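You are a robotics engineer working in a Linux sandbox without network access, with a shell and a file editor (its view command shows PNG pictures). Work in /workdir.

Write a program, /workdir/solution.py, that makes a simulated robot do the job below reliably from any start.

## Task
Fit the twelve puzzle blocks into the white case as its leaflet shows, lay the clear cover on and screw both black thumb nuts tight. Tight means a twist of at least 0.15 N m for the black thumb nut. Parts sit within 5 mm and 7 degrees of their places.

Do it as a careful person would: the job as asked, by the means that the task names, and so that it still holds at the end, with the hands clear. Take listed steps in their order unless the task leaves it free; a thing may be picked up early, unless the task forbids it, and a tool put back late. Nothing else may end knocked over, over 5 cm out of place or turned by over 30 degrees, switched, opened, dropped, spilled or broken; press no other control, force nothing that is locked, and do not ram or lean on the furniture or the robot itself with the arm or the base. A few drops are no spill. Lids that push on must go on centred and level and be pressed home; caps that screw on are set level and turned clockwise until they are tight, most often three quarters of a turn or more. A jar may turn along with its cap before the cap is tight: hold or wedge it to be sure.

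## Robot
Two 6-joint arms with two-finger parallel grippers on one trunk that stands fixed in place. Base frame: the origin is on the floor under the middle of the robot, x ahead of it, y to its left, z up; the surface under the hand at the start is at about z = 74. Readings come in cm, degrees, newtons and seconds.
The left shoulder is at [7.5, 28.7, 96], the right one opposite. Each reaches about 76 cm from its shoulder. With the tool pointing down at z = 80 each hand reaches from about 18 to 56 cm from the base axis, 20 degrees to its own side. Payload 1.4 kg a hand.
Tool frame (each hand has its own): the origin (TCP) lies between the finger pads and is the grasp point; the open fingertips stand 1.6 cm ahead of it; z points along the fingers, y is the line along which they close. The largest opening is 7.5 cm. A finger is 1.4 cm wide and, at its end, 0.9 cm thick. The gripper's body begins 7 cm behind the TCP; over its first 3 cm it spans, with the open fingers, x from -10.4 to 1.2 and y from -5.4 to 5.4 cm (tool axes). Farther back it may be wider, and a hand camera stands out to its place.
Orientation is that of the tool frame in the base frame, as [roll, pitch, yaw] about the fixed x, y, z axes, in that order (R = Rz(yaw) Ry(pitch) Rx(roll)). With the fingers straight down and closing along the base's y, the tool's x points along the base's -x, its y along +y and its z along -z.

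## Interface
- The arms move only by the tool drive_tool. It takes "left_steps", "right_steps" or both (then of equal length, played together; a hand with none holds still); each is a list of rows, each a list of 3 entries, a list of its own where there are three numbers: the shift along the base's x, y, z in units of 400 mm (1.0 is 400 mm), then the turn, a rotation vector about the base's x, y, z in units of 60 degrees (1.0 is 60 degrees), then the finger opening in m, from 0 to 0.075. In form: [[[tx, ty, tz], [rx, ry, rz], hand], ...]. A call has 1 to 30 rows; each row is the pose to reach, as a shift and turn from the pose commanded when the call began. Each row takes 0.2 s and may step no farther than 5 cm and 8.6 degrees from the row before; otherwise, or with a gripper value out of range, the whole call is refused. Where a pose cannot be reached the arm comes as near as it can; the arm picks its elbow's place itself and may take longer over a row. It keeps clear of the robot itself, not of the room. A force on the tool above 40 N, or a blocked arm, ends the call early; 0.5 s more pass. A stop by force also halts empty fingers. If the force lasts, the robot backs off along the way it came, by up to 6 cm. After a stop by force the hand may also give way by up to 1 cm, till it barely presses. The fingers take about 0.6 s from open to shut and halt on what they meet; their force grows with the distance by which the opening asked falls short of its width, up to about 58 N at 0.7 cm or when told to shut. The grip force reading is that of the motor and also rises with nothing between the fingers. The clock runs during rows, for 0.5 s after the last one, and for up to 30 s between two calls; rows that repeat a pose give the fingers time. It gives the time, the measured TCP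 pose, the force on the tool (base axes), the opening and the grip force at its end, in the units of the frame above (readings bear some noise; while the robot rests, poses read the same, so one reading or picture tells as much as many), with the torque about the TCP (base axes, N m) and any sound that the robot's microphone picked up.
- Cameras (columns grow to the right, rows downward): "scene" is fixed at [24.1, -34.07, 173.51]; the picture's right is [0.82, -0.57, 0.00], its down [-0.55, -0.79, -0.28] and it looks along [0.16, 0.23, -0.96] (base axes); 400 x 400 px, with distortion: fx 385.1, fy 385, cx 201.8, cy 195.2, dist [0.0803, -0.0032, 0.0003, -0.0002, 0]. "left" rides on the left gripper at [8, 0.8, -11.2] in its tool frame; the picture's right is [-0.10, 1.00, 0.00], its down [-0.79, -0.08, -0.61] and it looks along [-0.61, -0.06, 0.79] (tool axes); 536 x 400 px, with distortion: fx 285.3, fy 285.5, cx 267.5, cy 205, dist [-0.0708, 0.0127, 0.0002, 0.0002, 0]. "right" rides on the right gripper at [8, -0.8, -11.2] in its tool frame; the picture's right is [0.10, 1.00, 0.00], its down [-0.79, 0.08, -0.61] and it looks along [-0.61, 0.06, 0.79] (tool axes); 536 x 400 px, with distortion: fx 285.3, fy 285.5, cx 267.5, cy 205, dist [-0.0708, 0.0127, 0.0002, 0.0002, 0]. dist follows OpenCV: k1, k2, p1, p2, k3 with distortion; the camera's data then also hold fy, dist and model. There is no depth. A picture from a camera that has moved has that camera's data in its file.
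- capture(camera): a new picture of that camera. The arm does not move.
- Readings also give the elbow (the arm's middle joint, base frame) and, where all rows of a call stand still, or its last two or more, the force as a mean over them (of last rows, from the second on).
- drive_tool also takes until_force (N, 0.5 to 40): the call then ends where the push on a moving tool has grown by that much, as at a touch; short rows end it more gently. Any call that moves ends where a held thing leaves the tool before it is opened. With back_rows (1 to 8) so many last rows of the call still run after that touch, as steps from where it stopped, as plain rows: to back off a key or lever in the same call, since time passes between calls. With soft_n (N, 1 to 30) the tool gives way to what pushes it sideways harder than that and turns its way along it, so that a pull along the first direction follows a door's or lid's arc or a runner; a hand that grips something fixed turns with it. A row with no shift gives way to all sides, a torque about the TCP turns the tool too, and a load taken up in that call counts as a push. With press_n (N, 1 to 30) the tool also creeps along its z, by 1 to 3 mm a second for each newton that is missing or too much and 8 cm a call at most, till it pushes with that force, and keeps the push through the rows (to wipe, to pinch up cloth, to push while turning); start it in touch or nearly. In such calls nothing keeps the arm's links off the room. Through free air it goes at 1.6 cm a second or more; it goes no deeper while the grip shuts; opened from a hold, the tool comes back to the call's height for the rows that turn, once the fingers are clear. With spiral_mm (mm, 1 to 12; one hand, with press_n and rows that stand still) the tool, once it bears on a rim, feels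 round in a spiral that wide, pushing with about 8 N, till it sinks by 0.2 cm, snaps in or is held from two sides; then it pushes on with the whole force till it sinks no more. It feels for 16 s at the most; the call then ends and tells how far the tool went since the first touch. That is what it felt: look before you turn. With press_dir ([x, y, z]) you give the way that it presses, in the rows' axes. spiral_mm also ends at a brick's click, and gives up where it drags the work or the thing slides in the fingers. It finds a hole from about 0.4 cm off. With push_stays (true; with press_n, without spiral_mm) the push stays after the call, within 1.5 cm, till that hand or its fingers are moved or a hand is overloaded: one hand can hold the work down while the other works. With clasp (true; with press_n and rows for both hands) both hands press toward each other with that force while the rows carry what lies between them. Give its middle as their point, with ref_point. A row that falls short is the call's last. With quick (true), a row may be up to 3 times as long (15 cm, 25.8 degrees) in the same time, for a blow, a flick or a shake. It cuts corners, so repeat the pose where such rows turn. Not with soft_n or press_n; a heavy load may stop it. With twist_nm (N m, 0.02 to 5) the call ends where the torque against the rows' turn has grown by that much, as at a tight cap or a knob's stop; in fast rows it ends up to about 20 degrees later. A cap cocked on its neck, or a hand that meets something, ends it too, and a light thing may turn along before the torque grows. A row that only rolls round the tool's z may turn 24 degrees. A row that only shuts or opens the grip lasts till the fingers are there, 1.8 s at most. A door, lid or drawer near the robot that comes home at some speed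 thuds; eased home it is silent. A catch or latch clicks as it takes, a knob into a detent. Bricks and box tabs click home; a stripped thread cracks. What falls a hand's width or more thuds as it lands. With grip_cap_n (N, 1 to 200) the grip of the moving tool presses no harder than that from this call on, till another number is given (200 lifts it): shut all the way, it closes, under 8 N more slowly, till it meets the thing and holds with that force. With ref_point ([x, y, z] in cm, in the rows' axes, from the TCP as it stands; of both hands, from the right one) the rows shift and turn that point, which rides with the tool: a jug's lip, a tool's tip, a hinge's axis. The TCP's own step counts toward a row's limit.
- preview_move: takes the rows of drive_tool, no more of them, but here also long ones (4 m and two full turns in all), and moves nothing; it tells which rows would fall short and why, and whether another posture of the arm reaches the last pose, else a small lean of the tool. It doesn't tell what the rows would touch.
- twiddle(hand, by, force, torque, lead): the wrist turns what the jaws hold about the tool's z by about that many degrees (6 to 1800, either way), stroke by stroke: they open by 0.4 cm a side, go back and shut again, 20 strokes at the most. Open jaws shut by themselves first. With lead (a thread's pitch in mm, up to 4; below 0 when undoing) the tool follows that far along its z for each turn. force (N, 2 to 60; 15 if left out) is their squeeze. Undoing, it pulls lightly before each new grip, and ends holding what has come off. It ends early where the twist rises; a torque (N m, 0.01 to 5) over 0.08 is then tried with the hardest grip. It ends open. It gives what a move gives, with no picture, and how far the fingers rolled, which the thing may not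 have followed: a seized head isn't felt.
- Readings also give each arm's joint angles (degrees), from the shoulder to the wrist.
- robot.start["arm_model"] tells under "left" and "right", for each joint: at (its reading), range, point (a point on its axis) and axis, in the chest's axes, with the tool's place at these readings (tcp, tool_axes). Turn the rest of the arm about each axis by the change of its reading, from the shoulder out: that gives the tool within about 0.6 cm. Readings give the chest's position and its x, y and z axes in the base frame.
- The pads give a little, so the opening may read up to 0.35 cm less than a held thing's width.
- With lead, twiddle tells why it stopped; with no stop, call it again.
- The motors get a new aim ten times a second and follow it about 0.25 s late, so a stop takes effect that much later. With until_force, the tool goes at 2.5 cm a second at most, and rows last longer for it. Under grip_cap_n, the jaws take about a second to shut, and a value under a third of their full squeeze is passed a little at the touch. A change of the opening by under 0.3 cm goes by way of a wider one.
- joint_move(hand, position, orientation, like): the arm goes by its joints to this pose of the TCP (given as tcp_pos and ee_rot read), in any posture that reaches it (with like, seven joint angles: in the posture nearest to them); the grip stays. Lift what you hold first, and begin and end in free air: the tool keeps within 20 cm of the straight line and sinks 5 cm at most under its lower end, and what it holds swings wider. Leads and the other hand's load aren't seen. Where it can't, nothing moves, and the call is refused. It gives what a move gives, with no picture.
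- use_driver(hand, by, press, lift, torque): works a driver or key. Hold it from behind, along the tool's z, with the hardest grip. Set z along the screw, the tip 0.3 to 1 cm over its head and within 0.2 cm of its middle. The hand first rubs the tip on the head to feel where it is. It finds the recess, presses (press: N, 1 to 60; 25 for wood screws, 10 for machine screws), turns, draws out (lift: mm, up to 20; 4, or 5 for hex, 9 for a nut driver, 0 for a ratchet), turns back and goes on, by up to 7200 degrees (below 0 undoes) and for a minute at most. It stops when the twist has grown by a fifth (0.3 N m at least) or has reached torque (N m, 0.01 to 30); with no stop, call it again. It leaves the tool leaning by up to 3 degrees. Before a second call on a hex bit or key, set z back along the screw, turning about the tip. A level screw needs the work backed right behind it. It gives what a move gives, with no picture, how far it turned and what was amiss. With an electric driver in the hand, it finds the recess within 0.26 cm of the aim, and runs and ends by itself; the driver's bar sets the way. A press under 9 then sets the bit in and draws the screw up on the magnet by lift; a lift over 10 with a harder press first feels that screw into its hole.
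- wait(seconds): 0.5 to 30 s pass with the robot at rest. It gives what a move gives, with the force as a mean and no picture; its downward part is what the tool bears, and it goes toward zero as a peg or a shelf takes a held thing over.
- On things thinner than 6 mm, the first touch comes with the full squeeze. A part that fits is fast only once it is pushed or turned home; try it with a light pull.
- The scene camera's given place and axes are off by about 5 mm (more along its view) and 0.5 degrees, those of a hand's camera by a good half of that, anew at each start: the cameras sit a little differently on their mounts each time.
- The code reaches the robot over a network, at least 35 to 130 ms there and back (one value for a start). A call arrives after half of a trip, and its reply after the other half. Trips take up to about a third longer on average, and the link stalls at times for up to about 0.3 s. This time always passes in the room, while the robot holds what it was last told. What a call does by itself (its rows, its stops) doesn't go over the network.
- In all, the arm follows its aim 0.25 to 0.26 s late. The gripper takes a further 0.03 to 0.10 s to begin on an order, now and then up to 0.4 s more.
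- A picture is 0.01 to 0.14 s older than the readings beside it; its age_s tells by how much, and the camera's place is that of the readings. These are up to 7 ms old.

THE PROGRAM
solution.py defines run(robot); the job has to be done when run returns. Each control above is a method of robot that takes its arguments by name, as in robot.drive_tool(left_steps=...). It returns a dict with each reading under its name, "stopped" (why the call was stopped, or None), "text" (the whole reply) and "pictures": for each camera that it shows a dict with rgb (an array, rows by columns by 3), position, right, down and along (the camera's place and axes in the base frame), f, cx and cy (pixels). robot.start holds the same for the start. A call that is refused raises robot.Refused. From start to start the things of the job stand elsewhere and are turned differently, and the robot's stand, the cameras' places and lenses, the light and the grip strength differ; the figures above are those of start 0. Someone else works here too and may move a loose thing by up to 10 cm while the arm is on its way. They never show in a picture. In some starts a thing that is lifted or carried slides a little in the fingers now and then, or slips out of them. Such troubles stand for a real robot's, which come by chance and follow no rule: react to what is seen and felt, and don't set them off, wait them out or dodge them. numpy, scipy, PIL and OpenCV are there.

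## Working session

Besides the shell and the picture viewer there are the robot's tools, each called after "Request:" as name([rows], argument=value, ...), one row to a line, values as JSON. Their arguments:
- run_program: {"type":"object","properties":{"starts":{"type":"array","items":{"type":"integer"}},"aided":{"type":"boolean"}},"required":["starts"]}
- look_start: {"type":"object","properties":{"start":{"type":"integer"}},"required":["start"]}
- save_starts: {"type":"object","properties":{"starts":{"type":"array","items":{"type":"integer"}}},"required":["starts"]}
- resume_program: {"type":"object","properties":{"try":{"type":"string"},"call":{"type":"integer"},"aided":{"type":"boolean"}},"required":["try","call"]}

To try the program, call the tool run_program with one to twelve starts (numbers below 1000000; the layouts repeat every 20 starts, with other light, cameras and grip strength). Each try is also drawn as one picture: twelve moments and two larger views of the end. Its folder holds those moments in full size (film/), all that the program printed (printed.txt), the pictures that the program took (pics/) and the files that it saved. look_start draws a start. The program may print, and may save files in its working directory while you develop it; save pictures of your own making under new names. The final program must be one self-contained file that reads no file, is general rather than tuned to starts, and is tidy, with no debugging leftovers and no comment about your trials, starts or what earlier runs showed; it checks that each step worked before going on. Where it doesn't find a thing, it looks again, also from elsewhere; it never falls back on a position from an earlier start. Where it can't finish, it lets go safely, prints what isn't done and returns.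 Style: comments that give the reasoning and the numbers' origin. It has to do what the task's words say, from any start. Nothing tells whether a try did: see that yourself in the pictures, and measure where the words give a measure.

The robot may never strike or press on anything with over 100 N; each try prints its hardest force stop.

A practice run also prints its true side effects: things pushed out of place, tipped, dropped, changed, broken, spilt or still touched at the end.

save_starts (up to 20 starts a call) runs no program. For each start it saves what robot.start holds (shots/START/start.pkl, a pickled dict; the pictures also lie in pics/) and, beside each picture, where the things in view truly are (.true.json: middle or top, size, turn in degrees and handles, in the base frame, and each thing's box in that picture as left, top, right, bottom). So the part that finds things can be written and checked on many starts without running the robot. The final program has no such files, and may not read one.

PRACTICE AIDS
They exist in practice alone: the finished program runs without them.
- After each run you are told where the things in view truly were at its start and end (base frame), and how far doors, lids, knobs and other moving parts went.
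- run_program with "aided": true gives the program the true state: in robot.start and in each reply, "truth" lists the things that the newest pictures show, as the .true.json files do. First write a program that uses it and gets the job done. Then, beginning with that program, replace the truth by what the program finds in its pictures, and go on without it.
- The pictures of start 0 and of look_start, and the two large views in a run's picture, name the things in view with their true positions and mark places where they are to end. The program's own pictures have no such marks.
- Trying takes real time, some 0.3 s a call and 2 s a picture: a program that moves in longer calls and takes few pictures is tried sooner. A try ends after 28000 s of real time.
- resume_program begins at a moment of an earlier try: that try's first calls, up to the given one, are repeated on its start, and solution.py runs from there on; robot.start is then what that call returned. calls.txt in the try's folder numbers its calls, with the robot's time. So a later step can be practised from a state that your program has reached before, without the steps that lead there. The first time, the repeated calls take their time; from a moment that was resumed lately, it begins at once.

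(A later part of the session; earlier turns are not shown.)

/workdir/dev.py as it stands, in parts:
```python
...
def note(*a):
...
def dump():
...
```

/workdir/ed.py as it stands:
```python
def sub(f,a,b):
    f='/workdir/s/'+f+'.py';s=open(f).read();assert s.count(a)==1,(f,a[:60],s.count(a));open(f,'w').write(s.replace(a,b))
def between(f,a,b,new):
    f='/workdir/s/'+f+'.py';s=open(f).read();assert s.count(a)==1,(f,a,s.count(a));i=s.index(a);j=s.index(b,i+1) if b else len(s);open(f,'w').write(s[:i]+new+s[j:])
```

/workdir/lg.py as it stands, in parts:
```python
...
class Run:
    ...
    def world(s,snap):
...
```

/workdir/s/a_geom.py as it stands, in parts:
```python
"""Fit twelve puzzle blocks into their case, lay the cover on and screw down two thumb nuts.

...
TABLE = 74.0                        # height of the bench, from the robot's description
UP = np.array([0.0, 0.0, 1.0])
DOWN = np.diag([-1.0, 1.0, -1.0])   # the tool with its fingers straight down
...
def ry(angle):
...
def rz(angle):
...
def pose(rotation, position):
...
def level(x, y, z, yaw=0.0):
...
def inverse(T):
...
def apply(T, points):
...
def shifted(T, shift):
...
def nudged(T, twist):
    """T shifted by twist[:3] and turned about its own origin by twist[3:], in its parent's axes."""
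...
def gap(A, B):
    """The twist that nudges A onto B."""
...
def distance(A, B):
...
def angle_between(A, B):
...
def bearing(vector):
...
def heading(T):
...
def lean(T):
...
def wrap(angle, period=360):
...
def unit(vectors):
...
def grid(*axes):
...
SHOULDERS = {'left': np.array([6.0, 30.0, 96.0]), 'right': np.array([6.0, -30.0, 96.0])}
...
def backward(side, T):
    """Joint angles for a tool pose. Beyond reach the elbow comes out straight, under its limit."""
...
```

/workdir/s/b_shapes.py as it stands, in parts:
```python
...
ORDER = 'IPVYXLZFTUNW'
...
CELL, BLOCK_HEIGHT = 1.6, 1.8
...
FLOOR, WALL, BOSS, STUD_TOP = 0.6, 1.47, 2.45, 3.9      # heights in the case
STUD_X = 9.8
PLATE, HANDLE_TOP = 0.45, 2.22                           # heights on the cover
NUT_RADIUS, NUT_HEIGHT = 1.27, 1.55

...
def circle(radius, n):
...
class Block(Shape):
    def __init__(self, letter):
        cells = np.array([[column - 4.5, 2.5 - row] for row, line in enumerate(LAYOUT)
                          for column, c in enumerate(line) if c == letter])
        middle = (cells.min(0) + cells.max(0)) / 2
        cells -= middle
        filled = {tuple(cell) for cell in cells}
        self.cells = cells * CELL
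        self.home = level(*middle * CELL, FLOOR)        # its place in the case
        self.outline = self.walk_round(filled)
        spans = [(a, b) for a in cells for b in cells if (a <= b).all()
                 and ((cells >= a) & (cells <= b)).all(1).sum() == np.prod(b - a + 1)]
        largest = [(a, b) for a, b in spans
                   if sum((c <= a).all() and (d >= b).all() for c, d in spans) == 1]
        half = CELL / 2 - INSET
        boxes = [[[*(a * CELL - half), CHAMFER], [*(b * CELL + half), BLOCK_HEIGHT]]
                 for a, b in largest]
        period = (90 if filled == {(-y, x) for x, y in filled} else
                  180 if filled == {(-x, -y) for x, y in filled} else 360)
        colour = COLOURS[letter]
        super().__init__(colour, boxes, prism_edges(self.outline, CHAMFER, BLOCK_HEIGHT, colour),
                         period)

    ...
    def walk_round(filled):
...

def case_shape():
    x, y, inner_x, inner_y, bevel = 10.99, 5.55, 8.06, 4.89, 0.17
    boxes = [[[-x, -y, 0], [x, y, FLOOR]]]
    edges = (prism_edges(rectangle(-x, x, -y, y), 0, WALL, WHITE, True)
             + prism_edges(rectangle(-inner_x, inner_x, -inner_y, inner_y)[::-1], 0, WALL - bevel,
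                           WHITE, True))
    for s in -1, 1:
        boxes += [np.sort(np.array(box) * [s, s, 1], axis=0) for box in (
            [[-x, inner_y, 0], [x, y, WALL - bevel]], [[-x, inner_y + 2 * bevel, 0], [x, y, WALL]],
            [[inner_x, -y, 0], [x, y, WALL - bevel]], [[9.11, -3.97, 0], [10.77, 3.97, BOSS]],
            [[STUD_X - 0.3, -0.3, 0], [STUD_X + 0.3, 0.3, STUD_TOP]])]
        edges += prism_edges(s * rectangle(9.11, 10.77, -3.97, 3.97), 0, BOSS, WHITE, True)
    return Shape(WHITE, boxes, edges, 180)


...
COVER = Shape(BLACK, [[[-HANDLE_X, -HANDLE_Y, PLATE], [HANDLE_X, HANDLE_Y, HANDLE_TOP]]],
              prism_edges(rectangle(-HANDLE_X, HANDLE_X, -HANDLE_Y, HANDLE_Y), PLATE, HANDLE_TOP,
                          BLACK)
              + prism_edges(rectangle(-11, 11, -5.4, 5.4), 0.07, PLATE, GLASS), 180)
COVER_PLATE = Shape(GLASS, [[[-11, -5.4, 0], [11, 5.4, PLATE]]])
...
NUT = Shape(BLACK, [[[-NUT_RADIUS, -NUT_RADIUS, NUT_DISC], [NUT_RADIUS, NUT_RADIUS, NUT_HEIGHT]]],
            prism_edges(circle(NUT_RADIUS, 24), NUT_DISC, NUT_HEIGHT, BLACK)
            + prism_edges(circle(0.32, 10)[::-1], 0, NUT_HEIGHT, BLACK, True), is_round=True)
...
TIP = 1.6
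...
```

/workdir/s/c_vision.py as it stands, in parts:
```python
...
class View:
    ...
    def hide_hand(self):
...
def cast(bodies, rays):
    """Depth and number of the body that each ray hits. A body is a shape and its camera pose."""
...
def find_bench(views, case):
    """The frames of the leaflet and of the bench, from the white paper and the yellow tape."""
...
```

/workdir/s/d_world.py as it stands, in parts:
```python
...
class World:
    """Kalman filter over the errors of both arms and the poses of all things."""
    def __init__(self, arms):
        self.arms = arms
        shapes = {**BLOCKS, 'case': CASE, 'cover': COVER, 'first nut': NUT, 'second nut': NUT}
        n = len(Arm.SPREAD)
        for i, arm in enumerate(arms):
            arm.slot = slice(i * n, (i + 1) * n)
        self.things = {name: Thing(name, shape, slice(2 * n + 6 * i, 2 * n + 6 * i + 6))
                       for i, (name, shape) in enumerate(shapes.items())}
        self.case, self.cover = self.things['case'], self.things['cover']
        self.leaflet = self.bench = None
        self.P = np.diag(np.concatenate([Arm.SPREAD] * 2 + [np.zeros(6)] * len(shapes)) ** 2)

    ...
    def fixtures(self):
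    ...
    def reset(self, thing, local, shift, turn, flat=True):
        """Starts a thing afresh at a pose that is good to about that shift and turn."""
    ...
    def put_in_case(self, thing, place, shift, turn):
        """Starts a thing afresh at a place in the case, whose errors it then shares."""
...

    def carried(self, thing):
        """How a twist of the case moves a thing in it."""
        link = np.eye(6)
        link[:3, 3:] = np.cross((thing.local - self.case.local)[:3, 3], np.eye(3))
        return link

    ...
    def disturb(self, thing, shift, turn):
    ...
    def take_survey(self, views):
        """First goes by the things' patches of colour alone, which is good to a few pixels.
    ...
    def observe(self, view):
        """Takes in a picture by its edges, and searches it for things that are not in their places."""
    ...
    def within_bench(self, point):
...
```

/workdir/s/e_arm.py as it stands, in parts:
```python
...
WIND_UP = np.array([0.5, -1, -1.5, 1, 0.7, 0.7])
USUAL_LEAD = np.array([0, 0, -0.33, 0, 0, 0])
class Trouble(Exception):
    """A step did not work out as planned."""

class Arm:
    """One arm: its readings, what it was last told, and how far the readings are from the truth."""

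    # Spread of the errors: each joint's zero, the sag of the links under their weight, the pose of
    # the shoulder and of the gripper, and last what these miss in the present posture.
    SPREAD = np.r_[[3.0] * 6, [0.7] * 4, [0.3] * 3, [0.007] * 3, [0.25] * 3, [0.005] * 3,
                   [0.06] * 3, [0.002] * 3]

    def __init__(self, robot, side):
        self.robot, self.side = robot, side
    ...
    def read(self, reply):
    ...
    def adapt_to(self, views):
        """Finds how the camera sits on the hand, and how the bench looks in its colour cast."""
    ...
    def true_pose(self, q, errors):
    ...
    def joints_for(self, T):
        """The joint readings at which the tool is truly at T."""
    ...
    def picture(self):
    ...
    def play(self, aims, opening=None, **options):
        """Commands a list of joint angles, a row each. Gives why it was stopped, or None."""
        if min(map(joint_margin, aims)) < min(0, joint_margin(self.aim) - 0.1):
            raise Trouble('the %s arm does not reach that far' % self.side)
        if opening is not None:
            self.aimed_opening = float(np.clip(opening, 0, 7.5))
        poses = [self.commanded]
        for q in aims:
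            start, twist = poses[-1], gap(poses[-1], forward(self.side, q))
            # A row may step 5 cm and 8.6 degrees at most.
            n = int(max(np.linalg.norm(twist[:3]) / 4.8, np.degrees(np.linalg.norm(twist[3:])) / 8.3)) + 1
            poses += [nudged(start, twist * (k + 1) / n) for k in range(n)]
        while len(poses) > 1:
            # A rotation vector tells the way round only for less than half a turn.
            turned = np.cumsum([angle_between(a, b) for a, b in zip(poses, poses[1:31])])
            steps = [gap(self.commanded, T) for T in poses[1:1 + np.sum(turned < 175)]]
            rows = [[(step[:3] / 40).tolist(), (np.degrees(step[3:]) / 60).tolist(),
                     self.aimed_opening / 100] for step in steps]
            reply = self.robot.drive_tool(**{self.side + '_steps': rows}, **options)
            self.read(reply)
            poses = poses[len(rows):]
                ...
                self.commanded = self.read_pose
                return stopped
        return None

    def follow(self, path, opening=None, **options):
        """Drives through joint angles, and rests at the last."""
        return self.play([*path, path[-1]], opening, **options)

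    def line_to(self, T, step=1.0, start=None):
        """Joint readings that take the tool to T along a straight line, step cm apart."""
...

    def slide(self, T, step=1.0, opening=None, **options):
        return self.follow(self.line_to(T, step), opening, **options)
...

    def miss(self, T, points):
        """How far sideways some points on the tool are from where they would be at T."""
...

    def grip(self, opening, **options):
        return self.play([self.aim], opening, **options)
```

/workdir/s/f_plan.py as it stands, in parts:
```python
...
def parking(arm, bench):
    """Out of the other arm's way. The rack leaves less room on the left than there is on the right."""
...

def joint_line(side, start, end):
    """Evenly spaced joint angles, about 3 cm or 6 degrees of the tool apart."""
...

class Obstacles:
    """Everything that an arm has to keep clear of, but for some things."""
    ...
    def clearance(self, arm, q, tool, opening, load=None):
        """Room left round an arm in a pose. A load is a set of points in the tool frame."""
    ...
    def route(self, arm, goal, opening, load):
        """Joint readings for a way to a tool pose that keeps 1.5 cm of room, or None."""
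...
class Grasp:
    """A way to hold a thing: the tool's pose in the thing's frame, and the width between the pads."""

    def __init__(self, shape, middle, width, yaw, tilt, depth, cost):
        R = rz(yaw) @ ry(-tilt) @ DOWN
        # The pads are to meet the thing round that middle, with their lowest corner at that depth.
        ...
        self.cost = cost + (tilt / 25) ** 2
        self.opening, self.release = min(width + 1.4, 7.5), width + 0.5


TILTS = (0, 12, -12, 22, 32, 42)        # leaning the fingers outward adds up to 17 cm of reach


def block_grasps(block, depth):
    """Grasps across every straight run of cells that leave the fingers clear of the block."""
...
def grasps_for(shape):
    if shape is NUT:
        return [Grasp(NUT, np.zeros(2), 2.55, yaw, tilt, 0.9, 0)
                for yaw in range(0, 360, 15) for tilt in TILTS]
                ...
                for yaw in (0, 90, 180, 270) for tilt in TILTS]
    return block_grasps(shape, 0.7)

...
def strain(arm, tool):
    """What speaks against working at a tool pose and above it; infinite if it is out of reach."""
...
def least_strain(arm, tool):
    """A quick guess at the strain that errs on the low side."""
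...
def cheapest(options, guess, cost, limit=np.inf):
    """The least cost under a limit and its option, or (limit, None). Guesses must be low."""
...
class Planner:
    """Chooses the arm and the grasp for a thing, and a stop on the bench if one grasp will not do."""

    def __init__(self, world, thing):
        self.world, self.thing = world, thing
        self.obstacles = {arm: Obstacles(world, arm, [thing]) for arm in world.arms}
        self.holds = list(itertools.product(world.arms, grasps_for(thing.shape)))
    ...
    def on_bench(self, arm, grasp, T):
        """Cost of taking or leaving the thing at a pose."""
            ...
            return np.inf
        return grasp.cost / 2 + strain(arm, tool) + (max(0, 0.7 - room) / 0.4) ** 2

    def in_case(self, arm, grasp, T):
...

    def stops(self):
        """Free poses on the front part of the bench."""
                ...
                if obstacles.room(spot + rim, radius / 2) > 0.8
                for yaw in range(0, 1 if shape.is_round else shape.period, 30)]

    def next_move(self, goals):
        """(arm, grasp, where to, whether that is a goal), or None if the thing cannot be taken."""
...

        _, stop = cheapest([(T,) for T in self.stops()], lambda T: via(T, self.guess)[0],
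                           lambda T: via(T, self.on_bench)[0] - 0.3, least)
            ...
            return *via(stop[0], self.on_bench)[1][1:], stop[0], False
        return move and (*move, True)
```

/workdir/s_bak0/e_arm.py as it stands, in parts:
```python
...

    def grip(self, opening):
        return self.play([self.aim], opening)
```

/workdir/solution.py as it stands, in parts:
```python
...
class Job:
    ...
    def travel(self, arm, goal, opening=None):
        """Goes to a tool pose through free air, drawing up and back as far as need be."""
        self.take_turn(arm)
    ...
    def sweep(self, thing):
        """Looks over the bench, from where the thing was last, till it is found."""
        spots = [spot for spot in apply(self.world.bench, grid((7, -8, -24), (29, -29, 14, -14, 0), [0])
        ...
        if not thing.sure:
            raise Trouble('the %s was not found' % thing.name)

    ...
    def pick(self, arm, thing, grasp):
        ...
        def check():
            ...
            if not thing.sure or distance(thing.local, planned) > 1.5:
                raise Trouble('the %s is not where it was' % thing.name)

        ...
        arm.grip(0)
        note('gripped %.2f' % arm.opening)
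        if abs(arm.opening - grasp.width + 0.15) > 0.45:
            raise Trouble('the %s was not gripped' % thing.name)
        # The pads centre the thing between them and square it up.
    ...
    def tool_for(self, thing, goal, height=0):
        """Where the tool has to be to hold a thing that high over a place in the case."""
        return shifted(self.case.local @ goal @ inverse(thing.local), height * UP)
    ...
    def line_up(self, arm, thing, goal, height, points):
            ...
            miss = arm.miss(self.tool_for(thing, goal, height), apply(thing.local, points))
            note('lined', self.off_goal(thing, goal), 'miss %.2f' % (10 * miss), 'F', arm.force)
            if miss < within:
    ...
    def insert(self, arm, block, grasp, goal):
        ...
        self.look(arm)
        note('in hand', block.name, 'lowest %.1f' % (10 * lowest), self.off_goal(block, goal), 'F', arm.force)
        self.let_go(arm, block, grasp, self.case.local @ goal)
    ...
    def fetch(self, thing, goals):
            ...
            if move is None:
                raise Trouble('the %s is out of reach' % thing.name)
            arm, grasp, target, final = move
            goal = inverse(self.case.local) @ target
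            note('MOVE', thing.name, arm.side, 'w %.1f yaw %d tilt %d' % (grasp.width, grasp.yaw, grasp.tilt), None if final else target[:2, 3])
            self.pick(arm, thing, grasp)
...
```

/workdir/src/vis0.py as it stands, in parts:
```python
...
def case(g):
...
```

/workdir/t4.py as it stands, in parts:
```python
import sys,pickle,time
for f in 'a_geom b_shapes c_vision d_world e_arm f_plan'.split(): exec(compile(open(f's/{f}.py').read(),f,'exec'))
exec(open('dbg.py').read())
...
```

```bash
cd /workdir; cat > s/g_job.py <<'EOF'
# --------------------------------------------------------------------------- looking and handling

def tool_at(x, y, z, yaw=0.0, tilt=0.0):
    return pose(rz(yaw) @ ry(-tilt) @ DOWN, (x, y, z))


# First looks of the left arm (x, y, z, yaw, tilt, opening); the right one mirrors them. They are
# high and near enough to clear the leaflet and the rack wherever those stand, and they vary all
# joints, which shows up the errors of each.
FIRST_LOOKS = [(24, 22, 97, 0, 0, 7.5), (26, 6, 97, -15, 0, 1.5), (39, 2, 94, 50, 0, 7.5),
               (41, 22, 95, 10, 0, 1.5), (38, 19, 93, -85, 12, 7.5), (41, 10, 91, -10, 18, 4.0)]
FINGERTIPS = np.array([[0, -1.5, TIP], [0, 1.5, TIP]])


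class Worker:
    """The skills that do not depend on what is being built. One arm works while the other waits."""

    def __init__(self, robot):
        self.arms = [Arm(robot, 'left'), Arm(robot, 'right')]
        self.world = World(self.arms)
        self.case, self.things = self.world.case, self.world.things
        self.active = self.grasp = None
        self.failed = []        # (thing, arm, grasp) that led to trouble

    @property
    def load(self):
        return next((thing for thing in self.things.values() if thing.holder), None)

    def travel(self, arm, goal, opening=None):
        """Goes to a tool pose through free air, drawing up and back as far as need be."""
        if self.active is not arm:
            self.park()
        self.active, arm.lead = arm, USUAL_LEAD
        opening = arm.aimed_opening if opening is None else opening
        path = Obstacles(self.world, arm).route(arm, goal, max(opening, arm.opening), self.load)
        if path is None:
            raise Trouble('there is no free way for the %s arm' % arm.side)
        arm.follow(path, opening)

    def park(self):
        if self.active:
            self.travel(self.active, parking(self.active, self.world.bench))
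        self.active = None

    def look(self, arm):
        view = arm.picture()
        view.hide_hand()
        self.world.observe(view)

    def survey(self):
        """Finds the errors of the arms and cameras, and what lies where."""
        views = []
        for arm in self.arms:
            arm.slide(parking(arm, None), 3)
        for arm, side in zip(self.arms, (1, -1)):
            own = []
            for x, y, z, yaw, tilt, opening in FIRST_LOOKS:
                arm.swing(tool_at(x, side * y, z, side * yaw, tilt), opening)
                own.append(arm.picture())
            arm.swing(parking(arm, None))
            arm.adapt_to(own)
            views.append(own)
        views = [view for pair in zip(*views) for view in pair]
        self.world.take_survey(views)
        if self.case.local is None:
            raise Trouble('the case was not found')
        self.world.leaflet, self.world.bench = find_bench(views, self.case.local)
        for arm in self.arms:
            arm.swing(parking(arm, self.world.bench))

    def find(self, thing):
        """Looks over the bench, from where the thing was last, till it is found."""
        spots = apply(self.world.bench, grid((7, -8, -24), (29, -29, 14, -14, 0), [0]).reshape(-1, 3))
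        spots = [spot for spot in spots if self.world.within_bench(spot)]
        if thing.local is not None:
            last = thing.local[:3, 3]
            spots = [last, last] + sorted(spots, key=lambda spot: np.linalg.norm(spot - last))
        for i, spot in enumerate(2 * spots):
            if thing.sure:
                return
            self.look_at(spot, (0, 30, -30)[(i + i // len(spots)) % 3])
        if not thing.sure:
            raise Trouble('the %s was not found' % thing.name)

    def look_at(self, spot, side):
        """Takes a picture, from about that side, with a spot just clear of the shut fingers."""
        shape, leaflet = self.world.fixtures()[0]
        turns = sorted((0, 15, -15, 30, -30, 50, -50), key=lambda turn: abs(turn - side))
        for arm in sorted(self.arms, key=lambda arm: np.linalg.norm(spot - SHOULDERS[arm.side])):
            obstacles = Obstacles(self.world, arm)
            azimuth = bearing(spot - SHOULDERS[arm.side])
            for away, turn, tilt in itertools.product((25, 33), turns, (5, 18, 30)):
                R = tool_at(0, 0, 0, azimuth + turn, tilt)[:3, :3]
                eye = spot - away * R @ ry(-20) @ UP
                tool = pose(R, eye - R @ arm.mount[:3, 3])
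                hidden = cast([(shape, shifted(leaflet, -eye))], (spot - eye)[None])[0][0] < 1
                if not hidden and strain(arm, tool) < 2 \
                        and obstacles.clearance(arm, arm.joints_for(tool), tool, 0) > 1.9:
                    self.travel(arm, tool, 0.3)
                    return self.look(arm)
        return None

    def line_up(self, arm, target, points, within, check):
        """Lands till some points on the tool are near enough to where they would be at target()."""
        for attempt in range(5):
            arm.land(target())
            self.look(arm)
            check()
            note('lined', 10 * (arm.pose - target())[:3, 3], 'miss %.2f' % (10 * arm.miss(target(), points())))
            if arm.miss(target(), points()) < within * 1.25 ** attempt:
                return
        raise Trouble('the %s hand could not be lined up' % arm.side)

    def pick(self, arm, thing, grasp):
        def above(height):
            return shifted(thing.local @ grasp.tool, height * UP)

        def check():
            if not thing.sure or distance(thing.local, planned) > 1 \
                    or angle_between(thing.local, planned) > 10 and not thing.shape.is_round:
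                raise Trouble('the %s is not where it was' % thing.name)

        planned, clear, self.grasp = thing.local, grasp.depth + 0.7, grasp
        self.travel(arm, above(clear + 3), grasp.opening)
        self.look(arm)
        check()
        self.line_up(arm, lambda: above(clear), lambda: FINGERTIPS, 0.14, check)
        arm.lower(above(0))
        note('down', 10 * (arm.pose - above(0))[:3, 3])
        lying = inverse(arm.pose) @ thing.local
        arm.grip(0)
        note('gripped %.2f' % arm.opening)
        if not grasp.holds(arm.opening):
            thing.sure = False
            raise Trouble('the %s was not gripped' % thing.name)
        # The pads centre the thing between them and square it up.
        local = inverse(grasp.squared)
        local[[0, 2], 3] = lying[[0, 2], 3] if grasp.squared is grasp.tool else local[[0, 2], 3]
        thing.holder, rise = arm, 2.8 + 1.5 * thing.in_case
        thing.in_case = False
        self.world.reset(thing, local, 0.08, 1, flat=False)
        arm.slide(shifted(arm.pose, rise * UP), 0.7)
        self.look(arm)

    def let_go(self, arm):
        """Opens no more than it takes, so the fingers touch no neighbour, and rises."""
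        arm.grip(self.grasp.release)
        arm.slide(shifted(arm.pose, 3.8 * UP), 0.7)
        self.look(arm)

    def set_down(self, arm, thing, spot):
        def above(height):
            return shifted(spot @ inverse(thing.local), height * UP)

        self.travel(arm, above(2.5))
        self.look(arm)
        arm.land(above(1))
        arm.lower(above(-0.05))
        resting = level(*thing.pose[:2, 3], TABLE, heading(thing.pose))
        thing.holder = None
        self.world.reset(thing, resting, 0.2, 2)
        self.let_go(arm)

    def fetch(self, thing, goals):
        """Picks a thing up in a way that suits one of its goals in the case; gives arm and goal."""
        for _ in range(4):
            self.find(thing)
            move = Planner(self.world, thing, self.failed).next_move(
                [self.case.local @ goal for goal in goals])
            if move is None:
                raise Trouble('the %s is out of reach' % thing.name)
            arm, grasp, target, final = move
            goal = inverse(self.case.local) @ target
            note('MOVE', thing.name, arm.side, 'w %.1f yaw %d tilt %d' % (grasp.width, grasp.yaw, grasp.tilt), None if final else target[:2, 3])
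            self.pick(arm, thing, grasp)
            if final:
                return arm, goal
            self.set_down(arm, thing, target)
        raise Trouble('no way was found to hold the %s for its place' % thing.name)

    def poke(self, start, way):
        """Pushes with the shut fingertips: from a point in the case's frame, by a shift in it."""
        def tool(hold, shift):
            return self.case.local @ shifted(hold, start + shift)

        # The fingers push with their flat front or with a side; their back is sloped.
        holds = [pose(R, -R @ [0, 0, TIP]) for turn in (180, 90, -90) for tilt in (0, 12, 22)
                 for R in [tool_at(0, 0, 0, bearing(way) + turn, tilt)[:3, :3]]]
        obstacles = {arm: Obstacles(self.world, arm) for arm in self.arms}

        def cost(arm, hold):
            T = tool(hold, 0)
            room = obstacles[arm].clearance(arm, backward(arm.side, T), T, 0)
            return strain(arm, T) + ((180 - lean(hold)) / 12) ** 2 if room > 0.1 else np.inf

        _, best = cheapest(list(itertools.product(self.arms, holds)), lambda arm, hold: 0, cost)
        if best is None:
            return False
        arm, hold = best
        note('POKE', arm.side, start, way)
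        self.travel(arm, tool(hold, 3.5 * UP), 0)
        self.look(arm)
        self.line_up(arm, lambda: tool(hold, 1.5 * UP), lambda: FINGERTIPS / 3, 0.1, lambda: None)
        arm.lower(tool(hold, 0))
        arm.lower(tool(hold, way), 0.1)
        # Friction leaves the hand a millimetre or two short.
        for _ in range(3 if way[:2].any() else 0):
            short = (tool(hold, way) - arm.pose)[:3, 3] @ self.case.local[:3, :3] @ unit(way)
            note('short %.2f' % (10 * short))
            if short < 0.04:
                break
            arm.lead = arm.lead + np.r_[self.case.local[:3, :3] @ unit(way) * 0.8 * short, 0, 0, 0]
            arm.lower(tool(hold, way), 0.1)
        arm.lower(tool(hold, 0.3 * UP))
        arm.slide(shifted(arm.pose, 3.5 * UP), 0.7)
        self.look(arm)
        return True

    def recover(self):
        """After trouble, gets back to empty hands in free air."""
        arm, thing = self.active, self.load
        if arm is None:
            return
        if thing and not self.grasp.holds(arm.opening):
            fallen = level(*thing.pose[:2, 3], TABLE, heading(thing.pose))
            thing.holder, thing.sure = None, False
            self.world.reset(thing, fallen, 3, 20)
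        if not self.load and arm.aimed_opening < arm.opening - 0.3:
            arm.grip(arm.opening + 0.8)
        if arm.pose[2, 3] < TABLE + 6:
            arm.slide(shifted(arm.pose, 3.5 * UP), 0.7)
        self.look(arm)
        if self.load:
            self.set_down(arm, thing, Planner(self.world, thing).resting_place(arm))


EOF
cat > s/h_job.py <<'EOF'
# ------------------------------------------------------------------------------------- the job

# A nut slips 6 mm onto its stud and then takes six turns of 1 mm. Once it bears on the cover, the
# twist grows by about 0.01 N m a degree, and a stop on twist comes up to 10 degrees late.
NUT_START = STUD_TOP - 0.6
TWIST = 0.25


class Job(Worker):
    def tool_for(self, thing, goal, height=0.0):
        """Where the tool has to be to hold a thing that high over a place in the case."""
        return shifted(self.case.local @ goal @ inverse(thing.local), height * UP)

    def in_case_frame(self, thing):
        return inverse(self.case.local) @ thing.pose

    def off_goal(self, thing, goals):
        """How far a thing's corners are from the nearest of its goals: (sideways, upward) at most."""
        shape, T = COVER_PLATE if thing.shape is COVER else thing.shape, self.in_case_frame(thing)
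        if shape.is_round:
            goals = [level(*goal[:3, 3], heading(T)) for goal in goals]
        return min((np.linalg.norm(offsets[:, :2], axis=1).max(), offsets[:, 2].max()) for goal in goals
                   for offsets in [apply(T, shape.corners) - apply(goal, shape.corners)])

    def twist_off(self, thing, goal):
        twist = gap(goal, inverse(self.case.local) @ thing.pose)
        return np.r_[10 * twist[:3], np.degrees(twist[3:])]

    def put_in(self, thing, goals, rim, points, slack):
        """Fetches a thing and lowers it to one of its goals, as far as the fingers may go.

        It can first touch something at rim above the goal. Its points are what has to line up.
        """
        def check():
            if not (thing.sure and self.case.sure):
                raise Trouble('the %s or the case was lost from sight' % thing.name)

        arm, goal = self.fetch(thing, goals)
        for _ in range(2):
            self.travel(arm, self.tool_for(thing, goal, rim + 2))
            self.look(arm)
            check()
            self.line_up(arm, lambda: self.tool_for(thing, goal, rim + 0.35),
                         lambda: apply(thing.local, points), 0.07, check)
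            lowest = Obstacles(self.world, arm).lowest(arm, self.tool_for(thing, goal), self.grasp.release)
            if lowest > rim - 0.4:
                raise Trouble('the %s has slid too far in the fingers' % thing.name)
            arm.lower(self.tool_for(thing, goal, lowest - 0.1 * (lowest == 0)))
            for shake in 0.2, 0.35, 0:
                self.look(arm)
                note('in hand', thing.name, 'lowest %.1f' % (10 * lowest), self.twist_off(thing, goal), 'F', arm.force)
                if thing.sure and self.off_goal(thing, [goal])[1] < lowest + slack:
                    place = self.in_case_frame(thing)
                    self.world.put_in_case(thing, level(*place[:2, 3], goal[2, 3], heading(place)), 0.15, 2)
                    self.let_go(arm)
                    note('PLACED', thing.name, thing.sure, self.twist_off(thing, goal))
                    return
                if not shake or not thing.sure or lean(self.in_case_frame(thing)) > 8:
                    break
                arm.shake(shake)
            arm.slide(shifted(arm.pose, (rim + 1.5 - lowest) * UP), 0.7)
            self.look(arm)
        raise Trouble('the %s did not go in' % thing.name)

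    def persist(self, step, tries):
        """Repeats a step till it reports that nothing is left to do, putting up with trouble."""
        for _ in range(tries):
            try:
                if self.load:
                    self.recover()
                if step():
                    return
            except Trouble as trouble:
                print('Trying again, as %s.' % trouble)
                note('TROUBLE', trouble)
                self.failed.append((self.active, self.grasp))
                try:
                    self.recover()
                except Trouble as more:
                    note('TROUBLE in recovery', more)
                    continue
        raise Trouble('a step kept failing')

    # ---- the blocks

    def bulges(self, block):
        """Where a block in the case stands out of its cells: (how far, its place, the way out)."""
        home = min(places_for(block.shape), key=lambda goal: self.off_goal(block, [goal]))
        T, found = self.in_case_frame(block), []
        for point, normal in block.shape.sides:
            there, normal = apply(home, point), home[:3, :3] @ normal
            found.append(((apply(T, point) - there) @ normal, there, normal))
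        return sorted(found, key=lambda bulge: -bulge[0])

    def fit_block(self, block):
        """One step toward having a block in its place. True if it already is."""
        goals = places_for(block.shape)
        self.find(block)
        aside, proud = self.off_goal(block, goals)
        if aside < 1.3 and proud < 0.25:
            # The next block's lead-in pushes aside what is up to 2 mm in its way.
            for bulge, there, out in self.bulges(block):
                if bulge > 0.19 and self.poke(there + (bulge + 1.3) * out + 1.1 * UP, -(bulge + 0.6) * out):
                    return False
            if aside < 0.45:
                return True
        elif aside < 0.6 and proud < 1.2:
            T = self.in_case_frame(block)
            tops = apply(T, np.c_[block.shape.cells, np.full(5, BLOCK_HEIGHT)])
            if self.poke(tops[tops[:, 2].argmax()] + 0.6 * UP, -(proud + 1.8) * UP):
                return False
        self.put_in(block, goals, BLOCK_HEIGHT, block.shape.corners, 0.35)
        return False

    # ---- the cover

    def lay_cover(self):
        cover, goals = self.world.cover, [level(0, 0, BOSS, yaw) for yaw in (0, 180)]
        self.find(cover)
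        aside, proud = self.off_goal(cover, goals)
        if aside < 0.5 and proud < 0.6:
            return True
        self.put_in(cover, goals, STUD_TOP - BOSS, np.array([[STUD_X, 0, 0], [-STUD_X, 0, 0]]), 0.5)
        return False

    # ---- the nuts

    def nut_on(self, stud):
        return next((nut for nut in self.world.nuts if nut.sure and nut.in_case
                     and np.linalg.norm(self.in_case_frame(nut)[:2, 3] - [stud, 0]) < 0.3), None)

    def screw_nut(self, stud):
        for nut in self.world.nuts:
            self.find(nut)
        nut = self.nut_on(stud)
        if nut:
            return self.tighten(nut, stud)
        nut = min((nut for nut in self.world.nuts if nut is not self.nut_on(-stud)),
                  key=lambda nut: nut.local[0, 3])
        self.put_in(nut, [level(stud, 0, NUT_START, yaw) for yaw in range(0, 360, 30)],
                    STUD_TOP - NUT_START, np.zeros((1, 3)), 0.3)
        return False

    def tighten(self, nut, stud):
        """Turns a nut clockwise, stroke by stroke, till two in a row are stopped by its twist."""
        arm, self.grasp, yaws = Planner(self.world, nut, self.failed).strokes()

        def tool(yaw, hold, down=0.0):
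            return level(*nut.local[:3, 3] - down * UP, yaw) @ hold

        def arc(yaws, hold, down=0.0):
            return [arm.joints_for(tool(yaw, hold, down)) for yaw in yaws]

        hold, stops = self.grasp.tool, 0
        note('TURN', arm.side, yaws[0], yaws[-1], self.grasp.tilt)
        self.travel(arm, tool(yaws[0], hold, -4.5), self.grasp.opening)
        self.look(arm)
        self.line_up(arm, lambda: tool(yaws[0], hold, -1.6), lambda: FINGERTIPS, 0.14, lambda: None)
        arm.lower(tool(yaws[0], hold))
        for stroke in range(5000 // int(yaws[0] - yaws[-1]) + 4):
            self.look(arm)
            if self.nut_on(stud) is not nut:
                raise Trouble('the %s is not on its stud' % nut.name)
            height = self.in_case_frame(nut)[2, 3] - BOSS - PLATE
            if stops == 2:
                arm.slide(shifted(arm.pose, 4.5 * UP), 0.7)
                if height > 0.2:
                    raise Trouble('the %s has jammed above the cover' % nut.name)
                return True
            arm.grip(0)
            if not self.grasp.holds(arm.opening):
                raise Trouble('the %s was not gripped' % nut.name)
            # The case is loose and would turn along at 0.2 N m. Aiming 2 cm too low presses it on
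            # the bench with 11 N, and it then stands 0.4 N m. The first stroke only finds the thread.
            down = 2.0 if stroke else 0.5
            held = inverse(level(*nut.local[:3, 3], yaws[0])) @ arm.pose
            held = pose(hold[:3, :3], held[:3, 3])
            arm.follow([arm.joints_for(tool(yaws[0], held, down * k / 3)) for k in (1, 2, 3)])
            turn = np.arange(yaws[0], yaws[0] - 60, -3)[1:] if stops else yaws[1:]
            stopped = arm.turn(arc(turn, held, down), TWIST + 0.05 * stops)
            stops = stops + 1 if stopped else 0
            reached = yaws[0] + wrap(heading(arm.pose @ inverse(held)) - yaws[0] + 90) - 90
            note('stroke', stroke, 'height %.2f' % (10 * height), 'turned %.0f' % (yaws[0] - reached), stopped, 'M', arm.moment, 'F', arm.force)
            arm.follow(arc([reached], held))
            arm.grip(self.grasp.opening)
            self.world.disturb(self.case, 0.1, 1.5)
            self.world.screwed(nut, (yaws[0] - reached) / 3600)
            arm.follow(arc([yaw for yaw in yaws[::-1] if yaw > reached] or yaws[:1], hold))
        raise Trouble('the %s does not get tight' % nut.name)

    def steps(self):
        """(what it does, the step, how often it may be tried) in the order of the leaflet."""
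        blocks = [self.things[letter] for letter in ORDER]
        for n, block in enumerate(blocks, 1):
            # Those that are in already may have been pushed aside, so they are checked again.
            yield ('fit the ' + block.name, lambda n=n: all(map(self.fit_block, blocks[:n])), 14)
        yield 'lay the cover on', self.lay_cover, 8
        for stud, which in (STUD_X, 'first'), (-STUD_X, 'second'):
            yield 'screw the %s nut tight' % which, functools.partial(self.screw_nut, stud), 10


def run(robot):
    job = Job(robot)
    left = list(job.steps())
    try:
        job.survey()
        for thing in job.things.values():
            job.persist(lambda: job.find(thing) or True, 2)
        while left:
            job.persist(*left[0][1:])
            left.pop(0)
            dump()
    except Trouble as trouble:
        print('Giving up, as %s. Not done: %s.' % (trouble, '; '.join(step[0] for step in left)))
    job.park()
EOF
cat > /tmp/p.py <<'EOF'
import sys; sys.path.insert(0,'/workdir')
from ed import *
sub('e_arm','''        """Commands a list of joint angles, a row each. Gives why it was stopped, or None."""''','''        """Commands a list of joint angles, a row each."""''')
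sub('e_arm','''                return stopped
        return None
''','''                raise Stopped('the %s arm did not get there (%s)' % (self.side, stopped))
''')
sub('e_arm','''class Arm:
''','''class Stopped(Trouble):
    """The robot ended a move early."""


class Arm:
''')
sub('e_arm',"        return self.play([*path, path[-1]], opening, **options)\n","        self.play([*path, path[-1]], opening, **options)\n")
between('e_arm','    def slide(','    def miss(','''    def slide(self, T, step):
        self.follow(self.line_to(T, step))

    def swing(self, T, opening=None):
        self.follow(joint_line(self.side, self.q, self.joints_for(T)), opening)

    def land(self, T):
        """Comes down the last centimetre to a pose in free air, and learns from what it misses."""
        top = shifted(nudged(T, self.lead), UP)
        q = self.joints_for(top)
        self.follow([q + WIND_UP] * 3 + [q] + self.line_to(shifted(top, -UP), 0.2, top))
        self.lead = self.lead + 0.6 * gap(self.pose, T)

    def lower(self, T, step=0.2):
        """Goes on from a landing, with the joints kept as taut as they are."""
        self.follow(self.line_to(nudged(T, self.lead), step, self.true_pose(self.aim, self.errors)))

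    def shake(self, radius):
        """Circles and twists about its aim, to free what has caught on an edge."""
        T = self.true_pose(self.aim, self.errors)
        self.follow([self.joints_for(nudged(T, size * radius * np.array(
            [np.cos(k), np.sin(k), 0, 0, 0, 0.1 * np.sin(0.6 * k)])))
            for k, size in enumerate(np.interp(range(20), (0, 3, 12, 19), (0.4, 1, 1, 0)))])

    def turn(self, path, twist):
        """Follows a path; True if it was ended by the twist growing that much."""
        try:
            self.follow(path, twist_nm=twist)
        except Stopped as stop:
            if 'torque' in str(stop):
                return True
            raise
        return False

''')
between('e_arm','    def grip(',None,'''    def grip(self, opening):
        self.play([self.aim], opening)


''')
# joint_line belongs with the kinematics
s=open('/workdir/s/f_plan.py').read();i=s.index('def joint_line');j=s.index('class Obstacles');jl=s[i:j]
open('/workdir/s/f_plan.py','w').write(s[:i]+s[j:]);open('/workdir/s/a_geom.py','a').write(jl)
sub('b_shapes',"        self.outline = self.walk_round(filled)\n","""        self.outline = self.walk_round(filled)
        self.sides = [(np.r_[cell * CELL + (CELL / 2 - 0.05) * out, 0], np.r_[out, 0])
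                      for cell in cells for out in np.round(circle(1, 4))
                      if tuple(cell + out) not in filled]
""")
sub('b_shapes',"def case_shape():","""def places_for(block):
    \"\"\"The poses in the case at which a block fills its cells.\"\"\"
    return [block.home @ level(0, 0, 0, yaw) for yaw in range(0, 360, block.period)]


def case_shape():""")
sub('d_world',"        self.leaflet = self.bench = None\n","        self.nuts = [thing for thing in self.things.values() if thing.shape is NUT]\n        self.leaflet = self.bench = None\n")
sub('d_world','''    def carried(''','''    def screwed(self, nut, depth):
        """A nut has been turned by as much as takes it that far down, if it has followed."""
        nut.local = shifted(nut.local, -depth * UP)
        self.P[nut.slot, nut.slot][2, 2] += depth ** 2

    def carried(''')
sub('f_plan','''        self.opening, self.release = min(width + 1.4, 7.5), width + 0.5
''','''        self.opening, self.release = min(width + 1.4, 7.5), width + 0.5
        self.squared = self.tool

    def holds(self, opening):
        """The pads give, so the opening reads up to 0.35 cm under the width."""
        return abs(opening - self.width + 0.15) < 0.45
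''')
sub('f_plan','def block_grasps(block, depth):','def block_grasps(block):')
sub('f_plan','''width, yaw, tilt, depth,
                              0.25''','''width, yaw, tilt,
                              0.7 + max(0, tilt - 12) / 60, 0.25''')
sub('f_plan','block_grasps(shape, 0.7)','block_grasps(shape)')
sub('f_plan','''    def __init__(self, world, thing):
        self.world, self.thing = world, thing
''','''    def __init__(self, world, thing, failed=()):
        self.world, self.thing, self.failed = world, thing, failed
''')
sub('f_plan','''        return grasp.cost / 2 + strain(arm, tool) + (max(0, 0.7 - room) / 0.4) ** 2
''','''        return (grasp.cost / 2 + strain(arm, tool) + (max(0, 0.7 - room) / 0.4) ** 2
                + self.distrust(arm, grasp))

    def distrust(self, arm, grasp):
        """Holds like those that led to trouble are tried last."""
        return sum(0.7 + (other is grasp) for hand, other in self.failed
                   if hand is arm and other in grasps_for(self.thing.shape)
                   and (other.yaw, other.tilt) == (grasp.yaw, grasp.tilt))
''')
open('/workdir/s/f_plan.py','a').write('''    def resting_place(self, arm):
        """A free pose on the bench for the thing as an arm is holding it now."""
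        hold, here = inverse(self.thing.local), self.thing.pose

        def guess(T):
            return least_strain(arm, T @ hold) + distance(T, here) / 20 + angle_between(T, here) / 120

        def cost(T):
            tool = T @ hold
            room = self.obstacles[arm].clearance(arm, backward(arm.side, tool), tool, arm.opening + 1)
            return guess(T) + strain(arm, tool) + 3 * max(0, 0.5 - room) ** 0.5

        _, best = cheapest([(T,) for T in self.stops(360)], guess, cost)
        if best is None:
            raise Trouble('there is no place to put down the %s' % self.thing.name)
        return best[0]

    def strokes(self):
        """The arm, the grasp and the falling headings, 8 degrees apart, for turning a nut."""
        options = []
        for arm, tilt in itertools.product(self.world.arms, (0, 8, 16)):
            grasp = Grasp(NUT, np.zeros(2), NUT_WIDTH, 0, tilt, 0.9, 0)
            middle = self.thing.local[:3, 3]
            yaws = bearing(middle - SHOULDERS[arm.side]) + np.arange(96, -97, -8)
            costs = np.array([self.on_bench(arm, grasp, level(*middle, yaw)) for yaw in yaws])
            for n, first in itertools.product((21, 16, 11, 8), range(len(yaws))):
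                if first + n <= len(yaws):
                    options.append((costs[first:first + n].max() + 42 / n + tilt / 10,
                                    arm, grasp, yaws[first:first + n]))
        cost, *best = min(options, key=lambda option: option[0])
        if cost == np.inf:
            raise Trouble('the %s cannot be turned where it is' % self.thing.name)
        return best


''')
sub('f_plan',"        return move and (*move, True)\n\n\n","        return move and (*move, True)\n\n")
sub('f_plan','Grasp(NUT, np.zeros(2), 2.55,','Grasp(NUT, np.zeros(2), NUT_WIDTH,')
sub('b_shapes','NUT_RADIUS, NUT_HEIGHT = 1.27, 1.55','NUT_RADIUS, NUT_WIDTH, NUT_HEIGHT = 1.27, 2.55, 1.55')
sub('f_plan','    def stops(self):','    def stops(self, period):')
sub('f_plan','range(0, 1 if shape.is_round else shape.period, 30)]','range(0, period, 30)]')
sub('f_plan',"        _, stop = cheapest([(T,) for T in self.stops()], lambda","        shape = self.thing.shape\n        _, stop = cheapest([(T,) for T in self.stops(360)], lambda")
EOF
python3 /tmp/p.py; sed -n '/^class Planner/,$p' s/f_plan.py | head -90
```

```text
class Planner:
    """Chooses the arm and the grasp for a thing, and a stop on the bench if one grasp will not do."""

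    def __init__(self, world, thing, failed=()):
        self.world, self.thing, self.failed = world, thing, failed
        self.obstacles = {arm: Obstacles(world, arm, [thing]) for arm in world.arms}
        self.holds = list(itertools.product(world.arms, grasps_for(thing.shape)))

    @staticmethod
    def guess(arm, grasp, T):
        return grasp.cost / 2 + least_strain(arm, T @ grasp.tool)

    def on_bench(self, arm, grasp, T):
        """Cost of taking or leaving the thing at a pose."""
        tool = T @ grasp.tool
        room = self.obstacles[arm].clearance(arm, backward(arm.side, tool), tool, grasp.opening)
        if room < 0.2:
            return np.inf
        return (grasp.cost / 2 + strain(arm, tool) + (max(0, 0.7 - room) / 0.4) ** 2
                + self.distrust(arm, grasp))

    def distrust(self, arm, grasp):
        """Holds like those that led to trouble are tried last."""
        return sum(0.7 + (other is grasp) for hand, other in self.failed
                   if hand is arm and other in grasps_for(self.thing.shape)
                   and (other.yaw, other.tilt) == (grasp.yaw, grasp.tilt))

    def in_case(self, arm, grasp, T):
        """Cost of leaving the thing at a pose. The less it has to drop, the better."""
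        tool = T @ grasp.tool
        height = self.obstacles[arm].lowest(arm, tool, grasp.release)
        if height > 1.25:
            return np.inf
        # A leaning hand sees the case at a flat angle.
        return grasp.cost / 2 + strain(arm, tool) + 1.5 * height ** 2 + (max(grasp.tilt, 0) / 18) ** 2

    def few_best(self, poses, cost):
        """(cost, arm, grasp) of the ten best holds that differ in arm, heading or tilt."""
        groups = {}
        for (arm, grasp), T in itertools.product(self.holds, poses):
            groups.setdefault((arm, grasp.yaw, grasp.tilt), []).append((arm, grasp, T))
        best = []
        for group in sorted(groups.values(), key=lambda group: group[0][1].tilt ** 2):
            found, option = cheapest(group, self.guess, cost, best[9][0] if len(best) > 9 else np.inf)
            if option:
                best = sorted(best + [(found, *option[:2])], key=lambda entry: entry[0])[:10]
        return best

    def stops(self, period):
        """Free poses on the front part of the bench."""
        shape, obstacles = self.thing.shape, self.obstacles[self.world.arms[0]]
        radius = (COVER_PLATE if shape is COVER else shape).radius
        rim = np.c_[circle(radius / 2, 6), np.full(6, 0.4)]
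        spots = grid(np.arange(-28, -6, 3), np.arange(-28, 29, 3.5), [0]).reshape(-1, 3)
        return [level(*spot, yaw) for spot in apply(self.world.bench, spots)
                if obstacles.room(spot + rim, radius / 2) > 0.8
                for yaw in range(0, period, 30)]

    def next_move(self, goals):
        """(arm, grasp, where to, whether that is a goal), or None if the thing cannot be taken."""
        here = self.thing.local
        least, move = cheapest(
            [(*hold, goal) for hold in self.holds for goal in goals],
            lambda arm, grasp, T: self.guess(arm, grasp, here) + self.guess(arm, grasp, T),
            lambda arm, grasp, T: self.on_bench(arm, grasp, here) + self.in_case(arm, grasp, T))
        if least < 3.5:
            return *move, True
        first, second = self.few_best([here], self.on_bench), self.few_best(goals, self.in_case)

        def via(T, cost):
            legs = [cheapest(holds, lambda known, arm, grasp: known + self.guess(arm, grasp, T),
                             lambda known, arm, grasp: known + cost(arm, grasp, T))
                    for holds in (first, second)]
            # The first leg needs no precision, so it counts for less. Where no second leg is to
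            # be had, a stop near the case is still a step forward.
            return (2 + 0.5 * legs[0][0] + min(legs[1][0], 50 + distance(T, goals[0]))
                    + distance(T, here) / 100), legs[0][1]

        shape = self.thing.shape
        _, stop = cheapest([(T,) for T in self.stops(360)], lambda T: via(T, self.guess)[0],
                           lambda T: via(T, self.on_bench)[0] - 0.3, least)
        if stop:
            return *via(stop[0], self.on_bench)[1][1:], stop[0], False
        return move and (*move, True)

    def resting_place(self, arm):
        """A free pose on the bench for the thing as an arm is holding it now."""
        hold, here = inverse(self.thing.local), self.thing.pose

        def guess(T):
```

```bash
cd /workdir; ls; ls s x runs | head -100; wc -l s/*.py; cat build.sh
```

```text
__pycache__
an1.py
an10.py
an11.py
an12.py
an13.py
an14.py
an2.py
an3.py
an4.py
an5.py
an5b.py
an6.py
an7.py
an8.py
an9.py
bench.pkl
build.sh
dbg.py
dev.py
ed.py
fing.pkl
fit6.pkl
fit6b.pkl
fit6c.pkl
lg.py
mkstate.py
mock.py
mont.py
pics
runs
s
s_bak0
s_bak1
s_bak2
s_bak3
shots
solution.py
src
start0
t1.py
t10.py
t11.py
t12.py
t13.py
t14.py
t15.py
t16.py
t17.py
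t1b.py
t2.py
t3.py
t3b.py
t4.py
t5.py
t6.py
t7.py
t8.py
t9.py
tape.pkl
tr.py
v
x
runs:
002_start7
003_start0
004_start0
005_start0
005_start6
005_start9
006_start0
006_start1
006_start10
006_start13
006_start3
006_start6
006_start8
006_start9
007_start0
007_start1
007_start11
007_start19
007_start2
007_start3
007_start4
007_start5
007_start6
007_start7
007_start8
007_start9
008_start0
008_start10
008_start9
009_start0
009_start9
010_start1
010_start17
010_start9
011_start9
012_start9
013_start9

s:
a_geom.py
b_shapes.py
c_vision.py
d_world.py
e_arm.py
f_plan.py
g_job.py
h_job.py

x:
e1.py
e2.py
e3.py
e4.py
e5.py
e6.py
state.py
  163 s/a_geom.py
  185 s/b_shapes.py
  384 s/c_vision.py
  364 s/d_world.py
  168 s/e_arm.py
  323 s/f_plan.py
  236 s/g_job.py
  215 s/h_job.py
 2038 total
#!/bin/bash
# build.sh [experiment.py...]: solution.py = parts + wrapper + experiments
cd /workdir; cat s/?_*.py > solution.py
if [ -n "$1" ]; then cat dev.py "$@" >> solution.py; fi
python3 -m py_compile solution.py && wc -l solution.py
```

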